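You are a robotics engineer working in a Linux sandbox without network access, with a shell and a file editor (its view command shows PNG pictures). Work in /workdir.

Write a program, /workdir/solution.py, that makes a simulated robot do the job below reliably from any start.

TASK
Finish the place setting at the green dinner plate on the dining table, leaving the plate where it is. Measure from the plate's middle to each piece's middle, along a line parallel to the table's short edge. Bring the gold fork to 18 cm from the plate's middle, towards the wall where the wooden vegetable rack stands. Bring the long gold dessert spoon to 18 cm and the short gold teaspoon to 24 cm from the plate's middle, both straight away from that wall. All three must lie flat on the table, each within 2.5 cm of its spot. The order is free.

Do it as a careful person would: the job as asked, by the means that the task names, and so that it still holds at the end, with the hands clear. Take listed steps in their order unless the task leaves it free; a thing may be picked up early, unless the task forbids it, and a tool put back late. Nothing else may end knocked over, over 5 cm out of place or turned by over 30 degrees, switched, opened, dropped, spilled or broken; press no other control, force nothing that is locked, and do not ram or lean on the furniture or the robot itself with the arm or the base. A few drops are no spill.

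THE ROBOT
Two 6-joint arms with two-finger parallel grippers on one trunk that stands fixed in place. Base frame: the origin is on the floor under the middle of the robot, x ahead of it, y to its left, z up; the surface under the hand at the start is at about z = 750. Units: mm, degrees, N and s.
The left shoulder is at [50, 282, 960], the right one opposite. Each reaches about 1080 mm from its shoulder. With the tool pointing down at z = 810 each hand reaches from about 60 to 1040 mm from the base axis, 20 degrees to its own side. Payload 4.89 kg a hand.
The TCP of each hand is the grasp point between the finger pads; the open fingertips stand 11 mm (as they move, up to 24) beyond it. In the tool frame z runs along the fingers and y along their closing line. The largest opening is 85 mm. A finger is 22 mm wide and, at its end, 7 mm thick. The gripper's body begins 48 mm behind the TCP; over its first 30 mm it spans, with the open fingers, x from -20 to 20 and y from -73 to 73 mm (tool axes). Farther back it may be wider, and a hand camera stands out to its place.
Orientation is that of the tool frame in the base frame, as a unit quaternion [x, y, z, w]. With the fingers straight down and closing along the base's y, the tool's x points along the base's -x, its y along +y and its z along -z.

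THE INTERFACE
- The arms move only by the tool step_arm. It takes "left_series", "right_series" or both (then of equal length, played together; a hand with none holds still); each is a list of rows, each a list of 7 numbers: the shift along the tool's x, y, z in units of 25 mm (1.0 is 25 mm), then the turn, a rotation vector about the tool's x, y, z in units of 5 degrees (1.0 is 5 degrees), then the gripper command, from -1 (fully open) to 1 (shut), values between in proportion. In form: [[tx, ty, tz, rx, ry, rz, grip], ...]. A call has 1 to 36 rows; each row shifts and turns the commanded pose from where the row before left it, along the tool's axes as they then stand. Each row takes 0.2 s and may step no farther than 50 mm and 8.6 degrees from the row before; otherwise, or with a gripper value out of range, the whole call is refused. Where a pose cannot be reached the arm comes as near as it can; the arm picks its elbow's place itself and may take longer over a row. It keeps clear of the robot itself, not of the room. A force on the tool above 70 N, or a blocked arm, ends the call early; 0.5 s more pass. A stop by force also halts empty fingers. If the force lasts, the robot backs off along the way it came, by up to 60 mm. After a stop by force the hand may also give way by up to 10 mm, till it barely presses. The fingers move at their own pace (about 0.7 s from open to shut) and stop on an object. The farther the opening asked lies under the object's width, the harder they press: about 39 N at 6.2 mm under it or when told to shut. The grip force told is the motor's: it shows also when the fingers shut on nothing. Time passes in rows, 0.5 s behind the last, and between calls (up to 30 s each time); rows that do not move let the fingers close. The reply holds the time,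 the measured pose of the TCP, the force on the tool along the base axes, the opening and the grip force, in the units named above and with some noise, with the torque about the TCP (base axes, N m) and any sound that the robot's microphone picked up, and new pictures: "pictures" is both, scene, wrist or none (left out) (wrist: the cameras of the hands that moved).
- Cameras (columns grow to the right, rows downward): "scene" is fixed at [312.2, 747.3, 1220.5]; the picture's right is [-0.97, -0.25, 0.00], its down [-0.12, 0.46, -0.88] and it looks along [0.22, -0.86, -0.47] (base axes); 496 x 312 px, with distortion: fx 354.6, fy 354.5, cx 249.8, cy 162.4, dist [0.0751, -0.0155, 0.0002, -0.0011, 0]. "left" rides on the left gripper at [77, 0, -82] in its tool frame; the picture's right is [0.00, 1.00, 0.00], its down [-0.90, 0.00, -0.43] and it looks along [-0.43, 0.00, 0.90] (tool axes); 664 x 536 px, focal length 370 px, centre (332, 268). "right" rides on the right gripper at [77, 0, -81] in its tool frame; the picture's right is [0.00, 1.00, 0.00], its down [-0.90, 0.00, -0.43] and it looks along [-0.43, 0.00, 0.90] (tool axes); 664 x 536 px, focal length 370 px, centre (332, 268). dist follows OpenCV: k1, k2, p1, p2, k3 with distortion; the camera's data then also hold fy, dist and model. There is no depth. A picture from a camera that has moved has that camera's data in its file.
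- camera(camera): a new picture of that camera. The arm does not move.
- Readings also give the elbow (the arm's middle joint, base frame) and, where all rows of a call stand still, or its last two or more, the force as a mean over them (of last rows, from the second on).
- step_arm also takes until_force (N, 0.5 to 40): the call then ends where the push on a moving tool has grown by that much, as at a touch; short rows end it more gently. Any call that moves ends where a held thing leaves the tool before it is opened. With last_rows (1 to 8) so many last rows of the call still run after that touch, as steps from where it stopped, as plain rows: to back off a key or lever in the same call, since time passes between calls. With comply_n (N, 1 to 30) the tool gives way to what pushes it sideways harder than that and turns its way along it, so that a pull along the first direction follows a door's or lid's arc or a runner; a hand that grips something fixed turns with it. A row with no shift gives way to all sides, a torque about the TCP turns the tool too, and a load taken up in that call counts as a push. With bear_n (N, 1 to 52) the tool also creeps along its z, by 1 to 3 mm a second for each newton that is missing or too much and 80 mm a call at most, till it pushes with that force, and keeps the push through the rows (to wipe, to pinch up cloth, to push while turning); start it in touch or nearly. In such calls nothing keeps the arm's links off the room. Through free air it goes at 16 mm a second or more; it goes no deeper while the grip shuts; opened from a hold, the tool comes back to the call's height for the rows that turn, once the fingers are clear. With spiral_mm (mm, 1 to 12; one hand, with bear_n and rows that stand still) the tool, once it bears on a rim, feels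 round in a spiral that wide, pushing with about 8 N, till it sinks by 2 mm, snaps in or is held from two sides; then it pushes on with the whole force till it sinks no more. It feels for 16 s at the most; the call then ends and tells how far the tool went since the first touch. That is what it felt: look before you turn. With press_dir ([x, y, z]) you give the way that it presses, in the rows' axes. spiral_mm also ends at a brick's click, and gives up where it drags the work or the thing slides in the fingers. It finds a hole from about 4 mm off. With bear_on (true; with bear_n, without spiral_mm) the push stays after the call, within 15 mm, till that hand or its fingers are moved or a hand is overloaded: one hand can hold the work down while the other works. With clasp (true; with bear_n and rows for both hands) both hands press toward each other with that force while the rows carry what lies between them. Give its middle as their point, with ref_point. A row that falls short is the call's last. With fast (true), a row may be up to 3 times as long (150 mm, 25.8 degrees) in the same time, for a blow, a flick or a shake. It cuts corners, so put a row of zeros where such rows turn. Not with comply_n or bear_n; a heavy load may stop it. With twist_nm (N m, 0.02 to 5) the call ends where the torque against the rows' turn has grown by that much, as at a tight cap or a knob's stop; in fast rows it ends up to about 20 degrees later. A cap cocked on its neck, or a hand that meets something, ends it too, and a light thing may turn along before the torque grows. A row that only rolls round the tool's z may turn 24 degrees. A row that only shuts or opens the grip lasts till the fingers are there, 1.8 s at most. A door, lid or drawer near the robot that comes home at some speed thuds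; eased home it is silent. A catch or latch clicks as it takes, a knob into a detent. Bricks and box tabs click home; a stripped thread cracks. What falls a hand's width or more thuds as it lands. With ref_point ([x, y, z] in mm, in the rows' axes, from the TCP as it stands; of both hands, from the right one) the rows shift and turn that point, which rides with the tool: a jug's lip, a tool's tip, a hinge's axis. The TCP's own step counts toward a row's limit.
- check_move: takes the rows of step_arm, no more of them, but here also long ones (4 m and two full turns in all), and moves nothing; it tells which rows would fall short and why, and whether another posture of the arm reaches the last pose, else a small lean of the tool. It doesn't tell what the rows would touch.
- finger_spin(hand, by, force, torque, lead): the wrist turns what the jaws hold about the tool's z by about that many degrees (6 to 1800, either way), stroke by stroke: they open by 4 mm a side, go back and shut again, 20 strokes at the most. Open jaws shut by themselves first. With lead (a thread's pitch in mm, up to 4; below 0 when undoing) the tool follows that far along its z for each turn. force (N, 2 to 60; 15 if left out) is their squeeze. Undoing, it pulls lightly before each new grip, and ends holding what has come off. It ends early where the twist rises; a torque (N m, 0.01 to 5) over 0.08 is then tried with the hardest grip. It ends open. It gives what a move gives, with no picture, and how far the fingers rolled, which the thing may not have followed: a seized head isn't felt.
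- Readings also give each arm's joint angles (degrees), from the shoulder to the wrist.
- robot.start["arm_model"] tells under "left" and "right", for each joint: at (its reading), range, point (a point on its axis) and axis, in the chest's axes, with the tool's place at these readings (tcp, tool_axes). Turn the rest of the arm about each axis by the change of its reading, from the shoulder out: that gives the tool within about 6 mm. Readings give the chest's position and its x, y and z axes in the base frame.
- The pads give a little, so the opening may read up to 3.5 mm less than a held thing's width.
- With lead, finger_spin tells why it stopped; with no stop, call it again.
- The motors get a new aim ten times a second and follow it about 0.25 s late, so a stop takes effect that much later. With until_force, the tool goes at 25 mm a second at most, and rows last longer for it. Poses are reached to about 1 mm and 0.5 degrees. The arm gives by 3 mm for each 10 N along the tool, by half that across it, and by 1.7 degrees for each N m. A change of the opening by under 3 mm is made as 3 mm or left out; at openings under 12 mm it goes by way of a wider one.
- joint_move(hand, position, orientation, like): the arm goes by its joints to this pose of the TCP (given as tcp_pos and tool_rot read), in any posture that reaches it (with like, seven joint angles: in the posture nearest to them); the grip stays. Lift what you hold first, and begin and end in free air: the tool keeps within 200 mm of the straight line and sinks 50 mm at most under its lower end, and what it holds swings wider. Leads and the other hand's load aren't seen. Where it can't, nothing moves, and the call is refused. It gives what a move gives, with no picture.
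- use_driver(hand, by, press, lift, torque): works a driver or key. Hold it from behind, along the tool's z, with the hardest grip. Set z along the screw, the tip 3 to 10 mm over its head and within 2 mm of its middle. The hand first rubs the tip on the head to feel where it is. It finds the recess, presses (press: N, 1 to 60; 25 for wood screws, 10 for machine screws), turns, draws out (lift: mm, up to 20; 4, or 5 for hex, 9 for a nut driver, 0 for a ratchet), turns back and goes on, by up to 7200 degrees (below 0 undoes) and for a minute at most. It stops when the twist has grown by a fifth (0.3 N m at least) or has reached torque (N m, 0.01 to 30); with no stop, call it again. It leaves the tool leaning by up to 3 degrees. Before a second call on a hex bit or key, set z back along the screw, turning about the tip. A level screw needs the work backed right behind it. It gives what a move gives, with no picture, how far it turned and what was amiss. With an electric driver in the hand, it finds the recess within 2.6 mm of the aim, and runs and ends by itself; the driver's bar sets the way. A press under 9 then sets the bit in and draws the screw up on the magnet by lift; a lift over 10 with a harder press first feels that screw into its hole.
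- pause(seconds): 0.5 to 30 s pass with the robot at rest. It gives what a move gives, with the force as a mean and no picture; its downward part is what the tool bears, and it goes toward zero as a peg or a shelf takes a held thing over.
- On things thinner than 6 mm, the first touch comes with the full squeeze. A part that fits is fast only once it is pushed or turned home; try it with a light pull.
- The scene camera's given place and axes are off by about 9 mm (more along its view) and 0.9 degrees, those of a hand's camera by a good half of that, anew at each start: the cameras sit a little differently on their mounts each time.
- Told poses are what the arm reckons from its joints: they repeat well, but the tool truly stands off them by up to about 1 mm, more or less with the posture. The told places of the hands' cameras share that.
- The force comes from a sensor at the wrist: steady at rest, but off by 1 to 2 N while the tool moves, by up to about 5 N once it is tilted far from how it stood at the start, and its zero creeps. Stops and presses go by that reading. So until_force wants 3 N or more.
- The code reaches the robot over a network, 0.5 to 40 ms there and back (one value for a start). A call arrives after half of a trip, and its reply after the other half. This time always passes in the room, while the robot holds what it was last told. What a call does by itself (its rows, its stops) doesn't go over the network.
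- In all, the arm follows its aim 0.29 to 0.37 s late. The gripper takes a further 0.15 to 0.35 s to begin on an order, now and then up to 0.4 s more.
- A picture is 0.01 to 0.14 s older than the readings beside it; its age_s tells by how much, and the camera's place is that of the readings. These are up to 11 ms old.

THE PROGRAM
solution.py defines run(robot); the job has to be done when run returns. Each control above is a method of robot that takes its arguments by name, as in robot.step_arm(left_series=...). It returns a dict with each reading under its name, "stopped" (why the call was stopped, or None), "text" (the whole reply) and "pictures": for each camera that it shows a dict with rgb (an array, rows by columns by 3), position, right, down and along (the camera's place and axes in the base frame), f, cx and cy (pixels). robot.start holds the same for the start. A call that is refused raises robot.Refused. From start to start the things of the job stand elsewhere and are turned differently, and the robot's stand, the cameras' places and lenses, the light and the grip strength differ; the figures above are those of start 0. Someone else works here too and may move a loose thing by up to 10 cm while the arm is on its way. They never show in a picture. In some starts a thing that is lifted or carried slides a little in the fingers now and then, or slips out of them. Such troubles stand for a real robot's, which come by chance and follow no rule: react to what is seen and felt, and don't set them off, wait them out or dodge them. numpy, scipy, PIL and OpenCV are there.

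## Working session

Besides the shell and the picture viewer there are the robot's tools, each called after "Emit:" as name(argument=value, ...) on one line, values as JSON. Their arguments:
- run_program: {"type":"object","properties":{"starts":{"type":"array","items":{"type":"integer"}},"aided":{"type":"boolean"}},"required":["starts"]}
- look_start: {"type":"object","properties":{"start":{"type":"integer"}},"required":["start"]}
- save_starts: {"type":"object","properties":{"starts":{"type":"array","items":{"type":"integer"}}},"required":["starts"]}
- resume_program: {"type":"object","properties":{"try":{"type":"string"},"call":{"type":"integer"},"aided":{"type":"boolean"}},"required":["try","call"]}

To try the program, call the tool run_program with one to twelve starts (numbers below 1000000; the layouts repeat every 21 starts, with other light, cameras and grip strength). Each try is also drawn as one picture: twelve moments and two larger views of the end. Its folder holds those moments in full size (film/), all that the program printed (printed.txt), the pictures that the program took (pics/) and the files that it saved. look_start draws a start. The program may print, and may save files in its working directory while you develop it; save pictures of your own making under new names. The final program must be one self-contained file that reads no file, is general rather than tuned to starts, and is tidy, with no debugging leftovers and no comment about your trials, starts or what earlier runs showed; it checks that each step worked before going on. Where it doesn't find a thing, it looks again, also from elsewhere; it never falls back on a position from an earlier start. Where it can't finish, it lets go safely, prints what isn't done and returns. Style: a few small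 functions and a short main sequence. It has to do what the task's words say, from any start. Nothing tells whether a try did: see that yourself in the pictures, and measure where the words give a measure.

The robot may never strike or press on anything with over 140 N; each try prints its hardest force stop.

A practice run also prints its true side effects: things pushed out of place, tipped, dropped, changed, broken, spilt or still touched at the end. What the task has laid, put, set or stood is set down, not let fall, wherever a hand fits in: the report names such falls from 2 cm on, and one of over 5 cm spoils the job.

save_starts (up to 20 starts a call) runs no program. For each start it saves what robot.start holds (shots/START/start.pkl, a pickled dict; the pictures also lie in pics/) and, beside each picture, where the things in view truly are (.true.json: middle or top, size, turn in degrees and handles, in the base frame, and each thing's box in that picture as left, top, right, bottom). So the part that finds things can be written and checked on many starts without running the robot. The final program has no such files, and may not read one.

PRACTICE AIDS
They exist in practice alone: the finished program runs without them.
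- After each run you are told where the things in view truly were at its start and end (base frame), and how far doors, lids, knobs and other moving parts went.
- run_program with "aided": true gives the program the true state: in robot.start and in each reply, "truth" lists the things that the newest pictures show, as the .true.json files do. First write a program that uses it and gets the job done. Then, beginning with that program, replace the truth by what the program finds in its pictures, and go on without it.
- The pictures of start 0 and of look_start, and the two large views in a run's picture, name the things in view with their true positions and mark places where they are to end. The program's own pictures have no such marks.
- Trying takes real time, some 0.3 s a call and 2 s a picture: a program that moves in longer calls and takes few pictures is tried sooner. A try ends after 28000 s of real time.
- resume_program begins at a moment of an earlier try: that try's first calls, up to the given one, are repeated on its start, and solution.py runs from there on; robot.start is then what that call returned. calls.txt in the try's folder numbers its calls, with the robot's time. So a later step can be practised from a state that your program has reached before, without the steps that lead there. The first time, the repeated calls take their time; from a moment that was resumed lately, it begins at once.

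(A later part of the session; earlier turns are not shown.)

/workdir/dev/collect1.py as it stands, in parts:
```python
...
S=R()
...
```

View /tmp/m.png

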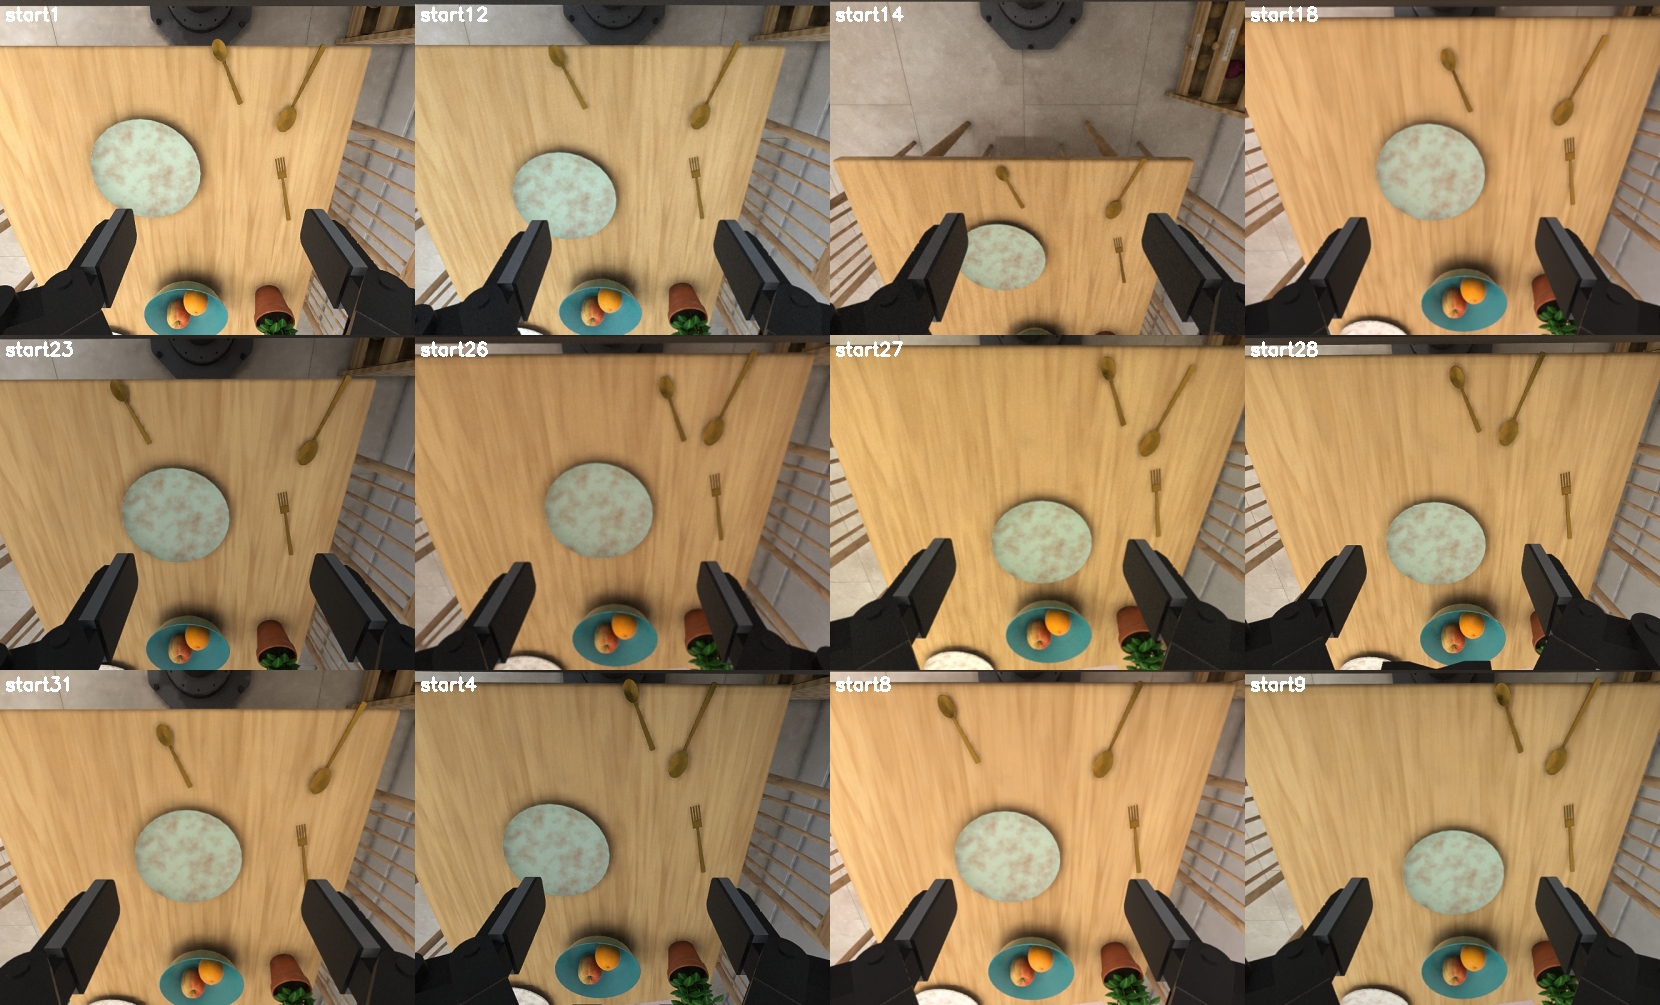

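```bash
cd /workdir; cat > dev/col.py <<'EOF'
import cv2,numpy as np,pickle,glob
def top(pic,z=752,res=1.0,box=(120,900,-500,500)):
    xs=np.arange(box[0],box[1],res); ys=np.arange(box[2],box[3],res)
    X,Y=np.meshgrid(xs,ys,indexing='ij')
    d=np.dstack([X,Y,np.full_like(X,z)])-pic['position']
    w=d@pic['along']; u=pic['cx']+pic['f']*(d@pic['right'])/w; v=pic['cy']+pic['f']*(d@pic['down'])/w
    return cv2.remap(pic['rgb'],u.astype('f4'),v.astype('f4'),cv2.INTER_LINEAR),X,Y
if __name__=='__main__':
  for d in sorted(glob.glob('runs/004_*')):
    D=pickle.load(open(d+'/data.pkl','rb'))
    for k in (0,5,6):
        e=D[k]; im,X,Y=top(e['pic']); im=im.astype(float)+1
        L=np.log(im)
        f=np.dstack([L[...,1],L[...,2]-L[...,1],L[...,1]-L[...,0]])
        t=e['truth']['dessert spoon' if k!=6 else 'fork']; c=np.array(t['centre'][:2]); a=np.radians(t['yaw']+90)
        s=(X-c[0])*np.cos(a)+(Y-c[1])*np.sin(a); q=-(X-c[0])*np.sin(a)+(Y-c[1])*np.cos(a)
        near=(abs(s)<45)&(abs(q)<25)&(im.sum(2)>60)
        wood=np.median(f[near],0)
        g=f[near]; g=g[np.argsort(g[:,1])[:int(len(g)*.1)]]
        P=np.array(e['truth']['dinner plate']['centre'][:2]); m=(np.hypot(X-P[0],Y-P[1])<100)&(im.sum(2)>200)
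        out=f"{d[14:]:>2} {e['tag'][:6]:6} wood {np.round(wood,2)} sd {np.round(np.percentile(f[near&(abs(q)>14)][:,1],[1,99])-wood[1],2)} gold {np.round(np.median(g,0)-wood,2)}"
        if m.sum()>1000: out+=f" plate G-R {np.round(np.percentile(f[m][:,2],[1,50,99])-wood[2],2)} B-G {np.round(np.percentile(f[m][:,1],[1,50,99])-wood[1],2)}"
        if k!=6 or int(d[14:])<10: print(out)
EOF
python3 dev/col.py
python3 - <<'EOF'
import sys; sys.path.insert(0,'dev')
from col import *
L=[]
for s,k in [(1,0),(4,0),(14,0),(4,2),(4,3),(4,5),(23,4),(23,8)]:
    D=pickle.load(open(f'runs/004_start{s}/data.pkl','rb'))
    im=D[k]['pic']['rgb']; l=np.log(cv2.GaussianBlur(im.astype('f4'),(0,0),.8)+4)
    f=l[...,2]-l[...,1]
    L.append(cv2.resize(np.clip(255+f*170-60,0,255).astype('u1'),(415,335),interpolation=cv2.INTER_AREA))
cv2.imwrite('/tmp/m.png',np.vstack([np.hstack(L[r*4:r*4+4]) for r in range(2)]))
EOF
```

```text
 1 survey wood [ 5.12 -0.4  -0.22] sd [-0.62  0.04] gold [-0.51 -0.6  -0.1 ] plate G-R [0.15 0.26 0.31] B-G [0.23 0.27 0.29]
 1 close  wood [ 4.92 -0.41 -0.23] sd [-0.25  0.3 ] gold [-0.48 -0.65 -0.1 ]
 1 plate  wood [ 5.01 -0.39 -0.21] sd [-0.53  0.03] gold [-0.36 -0.58 -0.09] plate G-R [0.14 0.26 0.31] B-G [0.22 0.26 0.27]
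12 survey wood [ 5.06 -0.36 -0.18] sd [-0.29  0.05] gold [-0.48 -0.55 -0.09] plate G-R [0.15 0.27 0.32] B-G [0.24 0.27 0.29]
12 close  wood [ 4.93 -0.37 -0.19] sd [-0.05  0.3 ] gold [-0.53 -0.62 -0.09]
14 survey wood [ 4.92 -0.46 -0.27] sd [-0.54  0.06] gold [-0.41 -0.5  -0.08] plate G-R [0.17 0.29 0.34] B-G [0.26 0.3  0.32]
14 close  wood [ 4.62 -0.46 -0.3 ] sd [-0.24  0.34] gold [-0.55 -0.7  -0.07]
18 survey wood [ 4.98 -0.43 -0.28] sd [-0.06  0.04] gold [-0.37 -0.52 -0.09] plate G-R [0.16 0.28 0.32] B-G [0.25 0.28 0.3 ]
18 close  wood [ 4.71 -0.43 -0.3 ] sd [-0.06  0.05] gold [-0.6  -0.73 -0.1 ]
23 survey wood [ 4.81 -0.41 -0.23] sd [-0.6   0.03] gold [-0.49 -0.6  -0.09] plate G-R [0.16 0.28 0.33] B-G [0.23 0.28 0.3 ]
23 close  wood [ 4.74 -0.4  -0.24] sd [-0.07  0.3 ] gold [-0.62 -0.65 -0.07]
26 survey wood [ 4.81 -0.44 -0.29] sd [-0.05  0.04] gold [-0.39 -0.52 -0.06] plate G-R [0.17 0.29 0.34] B-G [0.23 0.28 0.31]
26 close  wood [ 4.64 -0.45 -0.29] sd [-0.06  0.05] gold [-0.49 -0.6  -0.05] plate G-R [0.18 0.29 0.35] B-G [0.23 0.28 0.32]
27 survey wood [ 4.96 -0.5  -0.26] sd [-0.59  0.04] gold [-0.37 -0.57 -0.07] plate G-R [0.17 0.29 0.34] B-G [0.23 0.29 0.31]
27 close  wood [ 4.69 -0.5  -0.27] sd [-0.11  0.11] gold [-0.37 -0.72 -0.07]
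28 survey wood [ 5.03 -0.44 -0.23] sd [-0.03  0.04] gold [-0.53 -0.57 -0.09] plate G-R [0.14 0.26 0.31] B-G [0.23 0.28 0.3 ]
28 close  wood [ 4.79 -0.46 -0.25] sd [-0.09  0.3 ] gold [-0.55 -0.71 -0.1 ]
31 survey wood [ 4.91 -0.45 -0.25] sd [-0.6   0.05] gold [-0.36 -0.59 -0.09] plate G-R [0.15 0.27 0.31] B-G [0.24 0.28 0.3 ]
31 close  wood [ 4.76 -0.46 -0.27] sd [-0.04  0.06] gold [-0.5  -0.69 -0.09]
 4 survey wood [ 4.74 -0.4  -0.23] sd [-0.07  0.04] gold [-0.43 -0.56 -0.05] plate G-R [0.18 0.3  0.35] B-G [0.24 0.29 0.31]
 4 close  wood [ 4.57 -0.39 -0.23] sd [-0.09  0.11] gold [-0.51 -0.69 -0.07]
 4 plate  wood [ 4.86 -0.43 -0.23] sd [-0.03  0.03] gold [-0.42 -0.59 -0.15] plate G-R [0.14 0.27 0.32] B-G [0.22 0.28 0.3 ]
 8 survey wood [ 5.08 -0.42 -0.26] sd [-0.14  0.03] gold [-0.46 -0.59 -0.1 ] plate G-R [0.14 0.26 0.3 ] B-G [0.22 0.26 0.28]
 8 close  wood [ 4.84 -0.44 -0.27] sd [-0.08  0.07] gold [-0.57 -0.72 -0.11]
 8 plate  wood [ 5.25 -0.4  -0.23] sd [-0.02  0.04] gold [-0.32 -0.57 -0.12] plate G-R [0.13 0.25 0.29] B-G [0.21 0.25 0.27]
 9 survey wood [ 4.89 -0.43 -0.22] sd [-0.13  0.05] gold [-0.38 -0.58 -0.08] plate G-R [0.16 0.28 0.33] B-G [0.25 0.28 0.3 ]
 9 close  wood [ 4.9  -0.43 -0.22] sd [-0.06  0.05] gold [-0.42 -0.61 -0.07] plate G-R [0.1  0.26 0.32] B-G [0.18 0.29 0.31]
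 9 plate  wood [ 5.25 -0.4  -0.21] sd [-0.02  0.04] gold [-0.3  -0.63 -0.11] plate G-R [0.13 0.25 0.3 ] B-G [0.21 0.25 0.27]
```

View /tmp/m.png

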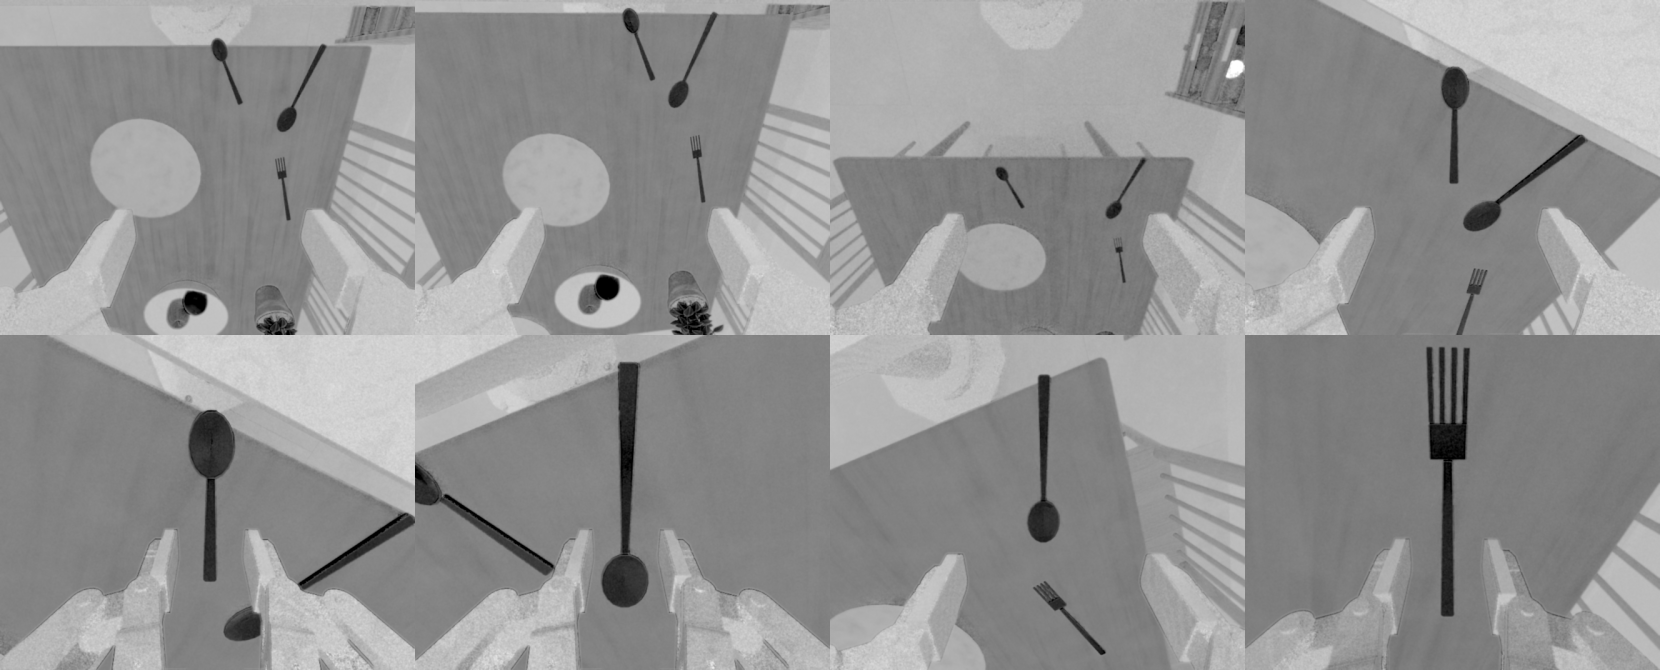

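```bash
cd /workdir; python3 - <<'EOF'
import sys; sys.path.insert(0,'dev')
from col import *
# measure the outlines
L=[]
for name,k in [('teaspoon',2),('dessert spoon',4),('fork',7)]:
  for s in (1,12):
    D=pickle.load(open(f'runs/004_start{s}/data.pkl','rb')); e=D[k]; t=e['truth'][name]; pic=e['pic']
    a=np.radians(t['yaw']+90); S,Q=np.meshgrid(np.arange(-110,110,.25),np.arange(-25,25,.25))
    X=t['centre'][0]+S*np.cos(a)-Q*np.sin(a); Y=t['centre'][1]+S*np.sin(a)+Q*np.cos(a)
    d=np.dstack([X,Y,np.full_like(X,753)])-pic['position']
    w=d@pic['along']; u=pic['cx']+pic['f']*(d@pic['right'])/w; v=pic['cy']+pic['f']*(d@pic['down'])/w
    im=cv2.remap(pic['rgb'],u.astype('f4'),v.astype('f4'),cv2.INTER_CUBIC)
    l=np.log(im+2.); f=l[...,2]-l[...,1]; m=f<np.median(f)-.28
    wd=m.sum(0)*.25; on=np.where(wd>1)[0]
    print(name,'ends',S[0,on[0]],S[0,on[-1]],'w',[float(x) for x in wd[on[0]+10:on[-1]:28]])
    L.append(im[...,::-1])
cv2.imwrite('/tmp/m.png',np.vstack([np.hstack(L[i:i+2]) for i in (0,2,4)]))
EOF
```

```text
teaspoon ends -67.75 66.25 w [11.25, 10.75, 10.0, 9.75, 9.5, 8.75, 9.0, 8.75, 8.0, 7.75, 6.5, 6.25, 6.0, 8.25, 21.75, 27.25, 28.5, 25.25, 19.75]
teaspoon ends -70.75 63.25 w [10.75, 10.5, 10.25, 9.5, 9.5, 8.75, 8.25, 8.0, 7.25, 7.0, 6.5, 5.75, 5.75, 10.25, 22.75, 27.0, 28.25, 25.75, 19.0]
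dessert spoon ends -91.5 95.25 w [10.25, 11.0, 10.5, 10.75, 10.0, 9.25, 8.75, 8.5, 8.25, 8.25, 8.25, 7.75, 7.25, 7.0, 7.5, 6.5, 6.75, 5.25, 10.5, 25.25, 32.25, 35.5, 36.5, 36.25, 35.0, 29.0, 15.75]
dessert spoon ends -88.75 97.0 w [10.5, 10.25, 10.25, 9.75, 10.0, 9.25, 9.0, 8.5, 8.75, 8.0, 7.5, 7.25, 6.75, 7.0, 6.5, 5.5, 5.5, 5.5, 10.75, 24.75, 32.0, 36.5, 38.25, 37.5, 34.25, 26.75, 11.5]
fork ends -93.75 93.0 w [11.0, 10.75, 10.5, 10.25, 10.0, 9.75, 9.0, 9.0, 8.5, 8.25, 8.0, 7.75, 7.25, 7.25, 6.75, 7.0, 5.5, 5.5, 5.25, 20.75, 20.75, 21.0, 10.75, 10.25, 10.5, 11.5, 11.5]
fork ends -100.25 96.0 w [11.25, 11.0, 10.75, 10.25, 10.5, 10.0, 10.0, 9.25, 9.25, 9.0, 9.25, 9.0, 8.0, 7.75, 6.75, 6.75, 6.5, 6.25, 6.25, 5.75, 22.0, 22.0, 22.25, 11.25, 11.75, 11.5, 11.5, 12.0]
```

View /tmp/m.png

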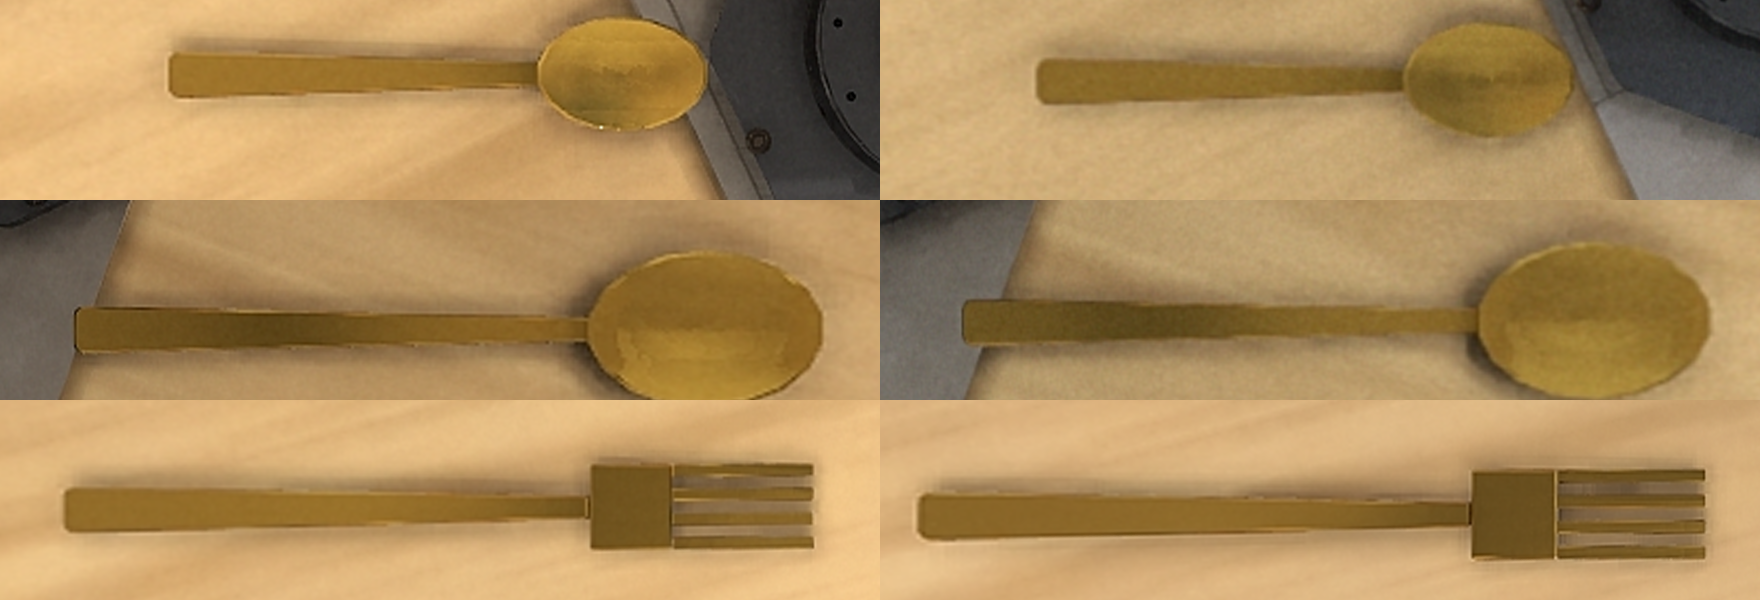

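```bash
cd /workdir; cat > dev/see.py <<'EOF'
from collections import namedtuple

import cv2
import numpy as np
from scipy.spatial.transform import Rotation

Kind = namedtuple("Kind", "offset length head_length head_width tines")
Place = namedtuple("Place", "middle angle")      # angle: from handle to head, degrees

# In the order of work; offset is from the plate's middle towards the rack's wall.
KINDS = {
    "teaspoon": Kind(-240, 134, 42, 27, 0),
    "dessert spoon": Kind(-180, 184, 57, 37, 0),
    "fork": Kind(180, 190, 56, 22, 35),
}
PLATE_RADIUS, PLATE_HEIGHT = 127, 24
TABLE_Z = 750

CELL = 2.0                                       # mm per pixel of the top view
GRID = np.dstack(np.meshgrid(np.arange(100, 1100, CELL), np.arange(-600, 600, CELL), indexing="ij"))


def unit(angle):
    return np.stack([np.cos(np.radians(angle)), np.sin(np.radians(angle))], -1)


def top_view(picture, z):
    """Colour of the plane at height z on GRID, as (blueness, greenness) against the table's wood."""
    log = np.log(cv2.GaussianBlur(picture["rgb"].astype(np.float32), (0, 0), 0.7) + 3)
    tint = np.dstack([log[..., 2] - log[..., 1], log[..., 1] - log[..., 0]])
    lit = tint[log[..., 1] > np.log(40)]
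    wood = np.median(lit[abs(lit[:, 0] - np.percentile(lit[:, 0], 20)) < 0.1], axis=0)
    rays = np.dstack([GRID, np.full(GRID.shape[:2], z)]) - picture["position"]
    depth = np.maximum(rays @ picture["along"], 1)
    column = picture["cx"] + picture["f"] * (rays @ picture["right"]) / depth
    row = picture["cy"] + picture["f"] * (rays @ picture["down"]) / depth
    view = cv2.remap(tint - wood, column.astype(np.float32), row.astype(np.float32),
                     cv2.INTER_LINEAR, borderValue=(np.nan, np.nan))
    return view[..., 0], view[..., 1]


def blobs(mask):
    """Outlines of the mask's patches in the base frame, the largest first."""
    mask = cv2.morphologyEx(mask.astype(np.uint8), cv2.MORPH_OPEN, np.ones((3, 3)))
    outlines, _ = cv2.findContours(mask, cv2.RETR_EXTERNAL, cv2.CHAIN_APPROX_NONE)
    outlines = sorted(outlines, key=cv2.contourArea, reverse=True)
    return [GRID[o[:, 0, 1], o[:, 0, 0]].astype(np.float32) for o in outlines if len(o) > 50]


def find_edge(picture):
    """The table's near, short edge: a point on it and the direction into the table; or None."""
    blue, green = top_view(picture, TABLE_Z)
    patches = blobs((blue < 0.1) & (green < 0.1))
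    if not patches:
        return None
    cells = np.round((patches[0] - GRID[0, 0]) / CELL).astype(int)
    points = patches[0][blue[np.maximum(cells[:, 0] - 3, 0), cells[:, 1]] > 0.15]
    best = points[:0]
    for angle in np.arange(-30, 30, 0.5):
        along = points @ unit(angle)
        for level in np.unique(np.round(along[along < along.min(initial=np.inf) + 200] / 3)) * 3:
            on_line = abs(along - level) < 3
            if on_line.sum() > len(best):
                best = points[on_line]
    if len(best) * CELL < 300:
        return None
    slope, x0 = np.polyfit(best[:, 1], best[:, 0], 1)
    return Place(np.array([x0, 0.0]), -np.degrees(np.arctan(slope)))


def find_plate(picture):
    """Middle of the pale green plate, or None."""
    blue, green = top_view(picture, TABLE_Z + PLATE_HEIGHT)
    for outline in blobs((blue > 0.12) & (blue < 0.4) & (green > 0.12) & (green < 0.5)):
        hull = cv2.convexHull(outline)
        middle, axes, _ = cv2.fitEllipse(hull) if len(hull) > 8 else ((0, 0), (0, 0), 0)
        inside = np.linalg.norm(GRID - middle, axis=2) < PLATE_RADIUS - 30
        if np.all(abs(np.array(axes) / 2 - PLATE_RADIUS) < 12) and 0.2 < np.nanmedian(green[inside]):
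            return np.array(middle)
    return None


def silhouette(kind):
    """A piece seen from above with its head along +x, and the patch of table just around it."""
    fine = (np.arange(440) - 219.5) / 2
    x, y = np.meshgrid(fine, abs(fine), indexing="ij")
    tip, neck = kind.length / 2, kind.length / 2 - kind.head_length
    shape = 1.0 * ((x > -tip) & (x < neck) & (y < np.interp(x, [-tip, neck], [5.5, 2.7])))
    if kind.tines:
        shape += ((x >= neck) & (x < tip) & (y < kind.head_width / 2)) * np.where(x > tip - kind.tines, 0.5, 1)
    else:
        shape += np.hypot((2 * x - tip - neck) / kind.head_length, 2 * y / kind.head_width) < 1
    size = (int(220 / CELL),) * 2
    shape = cv2.resize(shape.astype(np.float32), size, interpolation=cv2.INTER_AREA)
    return cv2.GaussianBlur(shape, (0, 0), 1), cv2.dilate((shape > 0.2).astype(np.float32), np.ones((11, 11)))


def turned(image, angle):
    centre = (len(image) - 1) / 2
    return cv2.warpAffine(image, cv2.getRotationMatrix2D((centre, centre), float(angle), 1), image.shape)


def best_fit(gold, kind, angles):
    """(score up to 1, top-left cell, angle) of the pose in which the piece best explains the gold."""
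    shape, around = silhouette(kind)
    fits = []
    for angle in angles:
        model = turned(shape, angle)
        gain = 2 * cv2.matchTemplate(gold, model, cv2.TM_CCORR)
        gain -= cv2.matchTemplate(gold ** 2, turned(around, angle), cv2.TM_CCORR)
        _, top, _, corner = cv2.minMaxLoc(gain)
        fits.append((top / np.sum(model ** 2), corner[::-1], angle))
    return max(fits)


def find_pieces(picture, z=TABLE_Z + 3, dbg=None):
    """The places of the gold pieces that the picture shows, by name."""
    blue, green = top_view(picture, z)
    gold = np.nan_to_num(np.clip((-blue - 0.08) / 0.4, 0, 1) * (abs(green + 0.05) < 0.2))
    gold = cv2.GaussianBlur(gold.astype(np.float32), (0, 0), 1)
    size = int(220 / CELL)
    gold = np.pad(gold, size)
    count, labels, boxes, _ = cv2.connectedComponentsWithStats(cv2.dilate((gold > 0.3).astype(np.uint8), np.ones((5, 5))))
    fits = []
    for left, top, width, height, area in boxes[1:]:
        if np.hypot(width, height) * CELL < 100:
            continue
        top, left = top - size // 2, left - size // 2
        crop = gold[top:top + height + size, left:left + width + size]
        for name, kind in KINDS.items():
            angle = best_fit(crop, kind, np.arange(0, 360, 5))[2]
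            score, corner, angle = best_fit(crop, kind, angle + np.arange(-3, 4))
            middle = GRID[0, 0] + CELL * (np.add(corner, (top, left)) - size + (size - 1) / 2)
            fits.append((score, name, Place(middle, angle)))
    if dbg is not None: dbg += fits
    found = {}
    for score, name, place in sorted(fits, key=lambda fit: -fit[0]):
        taken = any(np.linalg.norm(place.middle - other.middle) < 40 and
                    abs(unit(place.angle + 90) @ (place.middle - other.middle)) < 6 for other in found.values())
        if score > 0.65 and name not in found and not taken:
            found[name] = place
    return found
EOF
cat > dev/ev.py <<'EOF'
import sys,glob,pickle,time,warnings; sys.path.insert(0,'dev')
warnings.simplefilter('ignore')
from see import *
E={}; TS={n:[] for n in KINDS}; FS={n:[] for n in KINDS}; t0=time.time(); npic=0
for d in sorted(glob.glob('runs/004_*')):
    for e in pickle.load(open(d+'/data.pkl','rb')):
        tag=e['tag'].split()[0]; npic+=1
        if tag=='survey':
            g=find_edge(e['pic']); E.setdefault('edge',[]).append([g.middle[0]-(e['truth']['fork']['centre'][0]-310),g.angle]) if g else print(d,'no edge')
        P=find_plate(e['pic']); TP=np.array(e['truth']['dinner plate']['centre'][:2])
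        if P is not None: E.setdefault('plate@'+tag,[]).append(P-TP)
        elif tag in('survey','plate'): print(d,tag,'no plate')
        dbg=[]; F=find_pieces(e['pic'],dbg=dbg)
        for sc,n,p in dbg:
            ok=np.linalg.norm(p.middle-e['truth'][n]['centre'][:2])<20
            if not ok: FS[n].append(sc)
            elif e['tag'] in('survey','hover '+n): TS[n].append(sc)
        for n,p in F.items():
            t=e['truth'][n]; err=p.middle-t['centre'][:2]; da=(p.angle-t['yaw']-90+180)%360-180
            if np.linalg.norm(err)>15 or abs(da)>5: print('BAD',d,e['tag'],n,err,da)
            if tag in('hover','close'):
                if e['tag'].endswith(n): E.setdefault(tag+' (along,lat)',[]).append([err@unit(p.angle),err@unit(p.angle+90),da])
            else:
                E.setdefault(n+'@'+tag,[]).append([*err,da])
                if P is not None and tag=='plate': E.setdefault('rel',[]).append(err-(P-TP))
        for n in KINDS:
            if e['tag'] in('survey','hover '+n) and n not in F: print('MISS',d,e['tag'],n)
for k,v in E.items(): v=np.array(v); print(k,len(v),'mean',v.mean(0).round(1),'sd',v.std(0).round(1),'max',abs(v).max(0).round(1))
for n in KINDS: print(n,'true min',np.round(sorted(TS[n])[:4],2),'false max',np.round(sorted(FS[n])[-4:],2))
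print((time.time()-t0)/npic)
EOF
python3 dev/ev.py
```

```text
runs/004_start1 survey no plate
runs/004_start12 survey no plate
BAD runs/004_start14 close dessert spoon teaspoon [-26. 310.] -45.0
BAD runs/004_start23 close dessert spoon teaspoon [ -8. 411.] -45.0
BAD runs/004_start28 plate fork [  5. -15.] 1.0
BAD runs/004_start31 close dessert spoon teaspoon [-50. 343.] -45.0
BAD runs/004_start8 hover teaspoon dessert spoon [-6. -4.] 9.0
edge 12 mean [-19.1   0.2] sd [5.6 0.2] max [28.8  0.5]
dessert spoon@survey 12 mean [0.2 2.8 0.7] sd [4.2 5.6 0.5] max [ 8. 11.  1.]
teaspoon@survey 12 mean [-1.1  1.9  0.2] sd [4.6 4.  0.6] max [8. 8. 1.]
fork@survey 12 mean [-0.5  2.7  0. ] sd [3.7 5.8 0. ] max [ 5. 13.  0.]
plate@plate 24 mean [-1.4  0.5] sd [3.8 3.9] max [7.4 9. ]
fork@plate 24 mean [ 0.2 -0.2  0.1] sd [4.  5.5 0.4] max [ 7. 15.  1.]
rel 25 mean [ 1.5 -0.9] sd [2.  3.4] max [5.5 8.8]
hover (along,lat) 36 mean [ 0.5 -0.  -0.1] sd [3.6 4.1 0.2] max [9.9 8.6 1. ]
close (along,lat) 36 mean [ 1.3 -0.1 -0.1] sd [4.1 4.3 0.2] max [ 9.9 10.   1. ]
plate@survey 10 mean [-3.3  2.6] sd [4.8 4.3] max [11.3 10.8]
plate@hover 4 mean [0.4 2.2] sd [2.8 3.2] max [5. 7.]
dessert spoon@plate 1 mean [-2. -3.  4.] sd [0. 0. 0.] max [2. 3. 4.]
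teaspoon true min [0.97 0.97 0.98 0.98] false max [0.85 0.85 0.85 0.86]
dessert spoon true min [0.95 0.97 0.97 0.97] false max [0.79 0.8  0.8  0.8 ]
fork true min [0.86 0.86 0.87 0.89] false max [0.67 0.68 0.68 0.68]
1.6174171787721139
```

```bash
cd /workdir; cat >> dev/see.py <<'EOF'


def mount_error(picture, opening):
    """How far the camera truly sits from its told place (right, down, along), by the open fingertips."""
    log = np.log(cv2.GaussianBlur(picture["rgb"].astype(np.float32), (0, 0), 1) + 3)
    grey = (log[..., 2] - log[..., 1] > -0.22) & (log[..., 1] - log[..., 0] < 0.25)
    finger = (grey & (log[..., 1] < np.percentile(log[..., 1], 60) - 0.35)).astype(np.uint8)
    _, labels = cv2.connectedComponents(cv2.morphologyEx(finger, cv2.MORPH_OPEN, np.ones((5, 5))))
    f, cx, cy = picture["f"], picture["cx"], picture["cy"]
    tops, inner = [], []
    for side in (-1, 1):
        seed = labels[int(cy + 0.45 * f), int(cx + side * 0.5 * f)]
        rows, columns = np.nonzero(labels[:int(cy + 0.4 * f)] == seed)
        mine = side * (columns - cx) > 0
        if not seed or not mine.any():
            return None
        tops.append((rows[mine].min() - cy) / f)
        inner.append((side * (columns[mine] - cx)).min() / f)
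    depth = opening / sum(inner)
    return np.array([(inner[0] - inner[1]) / 2 * depth, 19.4 - np.mean(tops) * (depth - 9.5), 121.6 - depth]), (tops[0]-tops[1])*f
EOF
cat > dev/ev2.py <<'EOF'
import sys,glob,pickle,time,warnings; sys.path.insert(0,'dev')
warnings.simplefilter('ignore')
from see import *
np.set_printoptions(linewidth=200,suppress=True)
for d in sorted(glob.glob('runs/004_*')):
    o=d[14:]
    for e in pickle.load(open(d+'/data.pkl','rb')):
        if e['w']>80:
            m=mount_error(e['pic'],e['w'])
            o+=' '+e['hand'][0]+('None' if m is None else '[%.1f %.1f %.1f|%d]'%(*m[0],m[1]))
    print(o)
EOF
python3 dev/ev2.py
```

```text
1 r[-5.4 -0.0 4.0|0] r[-5.4 -0.2 4.0|0] r[-4.0 0.6 7.4|0] rNone l[1.3 -0.2 2.3|0] l[-0.8 0.8 7.0|0]
12 r[-5.0 -5.7 1.8|0] r[-4.8 -5.7 2.3|0] r[-5.0 -5.4 2.7|0] r[-5.1 -5.6 3.2|0] l[1.8 -2.8 11.4|3] l[3.3 -1.2 7.0|23]
14 rNone rNone rNone rNone l[-1.1 -1.7 3.6|2] lNone
18 r[0.0 -3.8 4.9|0] r[-0.3 -3.9 5.8|0] rNone rNone l[3.4 -5.6 12.6|0] l[3.5 -3.7 12.2|15]
23 r[-7.8 -3.3 8.7|1] r[-7.7 -3.4 9.5|0] r[-8.3 -3.6 8.3|0] rNone l[3.2 -2.5 14.4|-2] lNone
26 r[3.2 -8.7 3.3|0] r[2.3 -7.0 10.4|1] rNone rNone l[0.5 -1.4 -0.9|-1] l[-1.6 -0.3 5.0|0]
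27 rNone rNone rNone rNone l[-2.1 -2.3 4.6|0] lNone
28 r[4.5 -1.5 -1.8|1] r[3.1 -0.4 5.9|1] rNone rNone l[0.0 -0.8 10.0|2] lNone
31 r[-1.3 1.6 15.4|0] rNone rNone rNone l[-0.8 -0.1 -4.1|0] l[-1.2 0.1 -3.1|1]
4 r[-1.8 0.3 1.7|-2] r[-1.5 0.1 1.7|0] r[-0.3 1.1 6.5|-2] rNone lNone lNone
8 r[-1.4 0.0 6.1|0] rNone rNone rNone l[-4.2 1.3 2.1|0] lNone
9 r[-0.6 0.4 3.3|0] rNone rNone rNone l[-3.3 -2.8 -0.4|0] lNone
```

```bash
cd /workdir; python3 - <<'EOF'
import cv2,numpy as np,pickle
L=[]
for s,k in [(14,0),(14,2),(27,1),(27,4),(4,6),(4,7),(8,2),(12,7)]:
    im=pickle.load(open(f'runs/004_start{s}/data.pkl','rb'))[k]['pic']['rgb']
    log=np.log(cv2.GaussianBlur(im.astype('f4'),(0,0),1)+3)
    b=np.clip(230+(log[...,2]-log[...,1])*300,0,255).astype('u1')
    L.append(np.hstack([im[300:470,60:604,::-1],cv2.cvtColor(b[300:470,60:604],8)]))
cv2.imwrite('/tmp/m.png',np.vstack(L))
EOF
```

```text
(no output)
```

View /tmp/m.png

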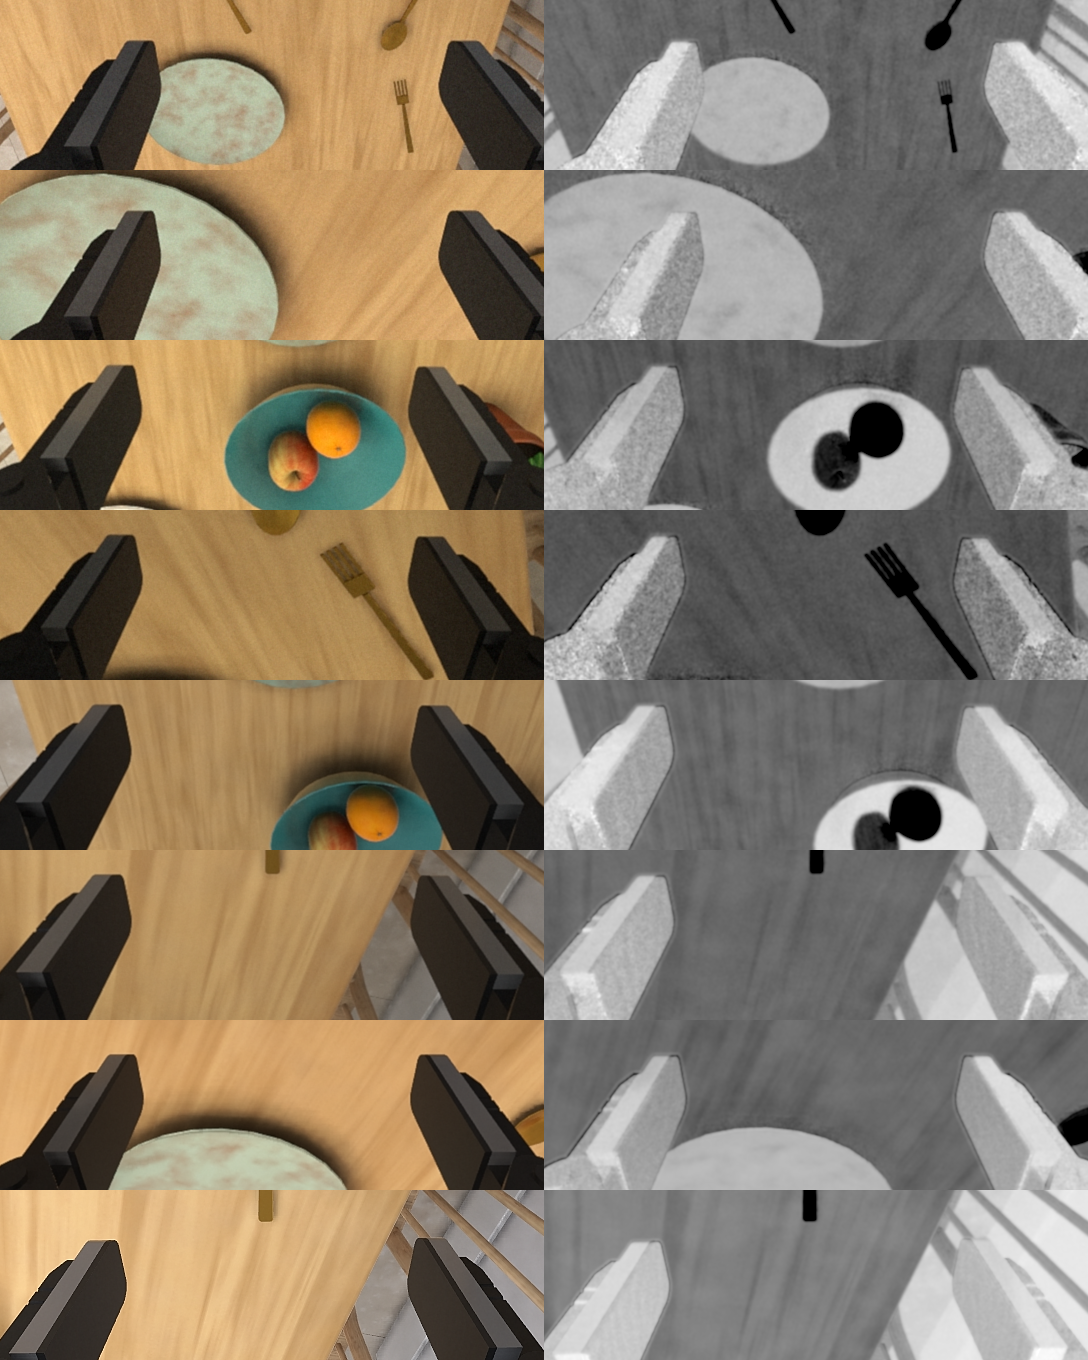

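```bash
cd /workdir; python3 - <<'EOF'
s=open('dev/see.py').read()
s=s[:s.index('def mount_error')]+'''def project(picture, points):
    rays = points - picture["position"]
    depth = np.maximum(rays @ picture["along"], 1)
    return ((picture["cx"] + picture["f"] * (rays @ picture["right"]) / depth).astype(np.float32),
            (picture["cy"] + picture["f"] * (rays @ picture["down"]) / depth).astype(np.float32))


def calibrated(picture, tcp, turn, opening):
    """The picture with its camera moved to where the dark, open finger pads fit best."""
    corners = np.array([[11, 6, 11], [11, 0, 11], [-11, 0, 11], [-11, 0, -20]]) + [0, opening / 2, 0]
    rim = np.concatenate([np.linspace(a, b, 10)[1:-1] for a, b in zip(corners, corners[1:])])
    outward = np.repeat([[0.8, 0, 0], [0, -0.8, 0], [0, -0.8, 0]], 8, axis=0)
    light = np.log(cv2.GaussianBlur(picture["rgb"].mean(axis=2, dtype=np.float32), (0, 0), 1) + 10)
    shift = np.zeros(3)
    for reach in (15, 2):
        steps = np.linspace(-reach, reach, 25)
        shifts = shift + np.stack(np.meshgrid(steps, steps, steps), -1).reshape(-1, 3)
        seen = []
        for points in (rim + outward, rim - outward):
            points = tcp + turn.apply(np.vstack([points, points * [1, -1, 1]]))
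            seen.append(cv2.remap(light, *project(picture, points - shifts[:, None]), cv2.INTER_LINEAR))
        sc=np.minimum(seen[0] - seen[1], 1.0).mean(axis=1)
        shift = shifts[np.argmax(sc)]
    return {**picture, "position": picture["position"] + shift, 'shift':turn.inv().apply(shift),'sc':sc.max()}
'''
s=s.replace('''        taken = any(np.linalg.norm(place.middle - other.middle) < 40 and
                    abs(unit(place.angle + 90) @ (place.middle - other.middle)) < 6 for other in found.values())
        if score > 0.65''','''        taken = any(np.linalg.norm(place.middle - other.middle) < 90 and
                    abs(unit(other.angle + 90) @ (place.middle - other.middle)) < 8 for other in found.values())
        if score > 0.75''')
open('dev/see.py','w').write(s)
EOF
cat > dev/ev2.py <<'EOF'
import sys,glob,pickle,time,warnings; sys.path.insert(0,'dev')
warnings.simplefilter('ignore')
from see import *
def cal(e):
    p=e['pic']; y=p['right']; z=p['along']*np.cos(np.radians(25.5))-p['down']*np.sin(np.radians(25.5))
    R=Rotation.from_matrix(np.array([np.cross(y,z),y,z]).T)
    return calibrated(p,np.array(e['tcp']),R,e['w'])
if __name__=='__main__':
  for d in sorted(glob.glob('runs/004_*')):
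    o=d[14:]
    for e in pickle.load(open(d+'/data.pkl','rb')):
        if e['w']>80:
            m=cal(e)
            o+=' '+e['hand'][0]+'[%.1f %.1f %.1f|%.2f]'%(*m['shift'],m['sc'])
    print(o)
EOF
python3 dev/ev2.py
sed -i "s/^from see import \*/from see import *\nfrom ev2 import cal/; s/        tag=e\['tag'\].split()\[0\]; npic+=1/        tag=e['tag'].split()[0]; npic+=1\n        if tag=='close': continue\n        e['pic']=cal(e)/" dev/ev.py; python3 dev/ev.py
```

```text
1 r[-0.5 -5.3 0.3|0.81] r[-0.4 -5.9 0.1|0.83] r[-0.4 -5.5 0.2|0.78] r[-0.5 -5.7 0.3|0.81] l[1.1 1.1 -1.3|0.77] l[0.9 1.4 -1.4|0.64]
12 r[5.9 -5.5 1.1|0.79] r[5.9 -5.3 1.1|0.75] r[5.6 -5.3 1.2|0.69] r[5.5 -5.2 1.4|0.76] l[0.3 1.7 8.8|0.73] l[-1.3 1.0 10.6|0.65]
14 r[-2.6 -8.4 6.4|0.77] r[-2.3 -8.0 6.4|0.78] r[-2.5 -8.4 6.3|0.80] r[-2.3 -8.3 6.3|0.73] l[1.9 -0.7 0.6|0.75] l[1.1 -1.2 1.9|0.64]
18 r[3.6 0.5 1.6|0.72] r[3.3 0.3 2.3|0.71] r[3.2 -0.1 2.0|0.78] r[3.6 -0.0 1.9|0.75] l[0.1 3.3 12.4|0.68] l[0.1 3.2 12.3|0.65]
23 r[0.8 -8.0 6.3|0.78] r[0.9 -7.8 6.4|0.78] r[0.3 -7.8 6.9|0.78] r[0.7 -8.1 6.2|0.75] l[-1.9 3.1 10.9|0.69] l[-2.7 3.0 10.8|0.62]
26 r[9.6 3.9 2.1|0.70] r[8.7 3.7 2.9|0.72] r[8.6 4.2 3.1|0.60] r[9.1 3.8 2.2|0.74] l[3.2 0.9 -3.7|0.76] l[3.1 0.8 -3.9|0.64]
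27 r[-3.9 -0.5 0.9|0.68] r[-3.8 -0.5 0.6|0.67] r[-3.6 -0.5 0.7|0.74] r[-3.4 -0.4 0.4|0.76] l[1.1 -2.2 1.6|0.69] l[1.1 -2.3 1.6|0.64]
28 r[4.5 4.8 -5.9|0.74] r[3.5 4.3 -4.2|0.63] r[3.8 4.5 -5.2|0.73] r[3.8 4.6 -4.9|0.77] l[-2.3 -1.9 6.0|0.66] l[-2.1 -1.9 6.1|0.64]
31 r[-6.6 -1.1 9.8|0.79] r[-6.5 -1.1 9.4|0.79] r[-6.7 -1.3 9.6|0.76] r[-6.8 -1.1 9.7|0.78] l[3.7 -0.5 -7.3|0.76] l[3.8 -1.0 -7.5|0.63]
4 r[0.4 -2.0 -1.7|0.83] r[0.3 -2.0 -1.7|0.76] r[0.6 -1.7 -1.8|0.86] r[0.3 -2.0 -1.8|0.75] l[-8.9 0.3 5.3|0.65] l[-9.8 0.3 4.4|0.59]
8 r[-1.4 -1.4 1.9|0.80] r[-1.6 -1.4 2.2|0.75] r[-1.3 -1.8 1.9|0.79] r[-1.8 -1.4 2.2|0.72] l[-0.3 -4.7 -2.2|0.68] l[-0.4 -4.5 -1.8|0.61]
9 r[-0.3 -0.8 -1.0|0.76] r[-0.9 -1.1 -0.0|0.70] r[-0.8 -1.2 -0.0|0.74] r[-0.5 -0.8 -0.8|0.79] l[4.6 -3.2 -2.3|0.73] l[4.5 -3.6 -2.2|0.68]
runs/004_start1 survey no plate
runs/004_start12 survey no plate
edge 12 mean [-20.    0.1] sd [3.4 0.2] max [29.   0.4]
teaspoon@survey 12 mean [-2.2  0.4  0.2] sd [2.2 1.8 0.6] max [5. 4. 1.]
dessert spoon@survey 12 mean [-1.2  0.1  0.8] sd [2.3 1.7 0.4] max [5. 3. 1.]
fork@survey 12 mean [-2.7 -0.3  0.1] sd [2.7 2.1 0.3] max [7. 3. 1.]
plate@plate 24 mean [-2.6 -0.8] sd [2.6 1.5] max [7. 5.]
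fork@plate 24 mean [-0.7 -3.1  0. ] sd [2.5 2.7 0.5] max [ 5. 11.  1.]
rel 24 mean [ 1.9 -2.3] sd [2.1 1.4] max [5. 6.]
hover (along,lat) 36 mean [ 1.1  0.2 -0.1] sd [1.6 0.8 0.2] max [4.5 3.2 1. ]
plate@hover 5 mean [-5.7  1.2] sd [1.  4.9] max [ 7.  10.3]
plate@survey 10 mean [-5.1  1.5] sd [2.5 1. ] max [8.  3.1]
teaspoon true min [0.97 0.97 0.98 0.98] false max [0.85 0.85 0.86 0.87]
dessert spoon true min [0.96 0.98 0.98 0.98] false max [0.8 0.8 0.8 0.8]
fork true min [0.84 0.85 0.86 0.89] false max [0.67 0.67 0.68 0.68]
1.3020533411591142
```

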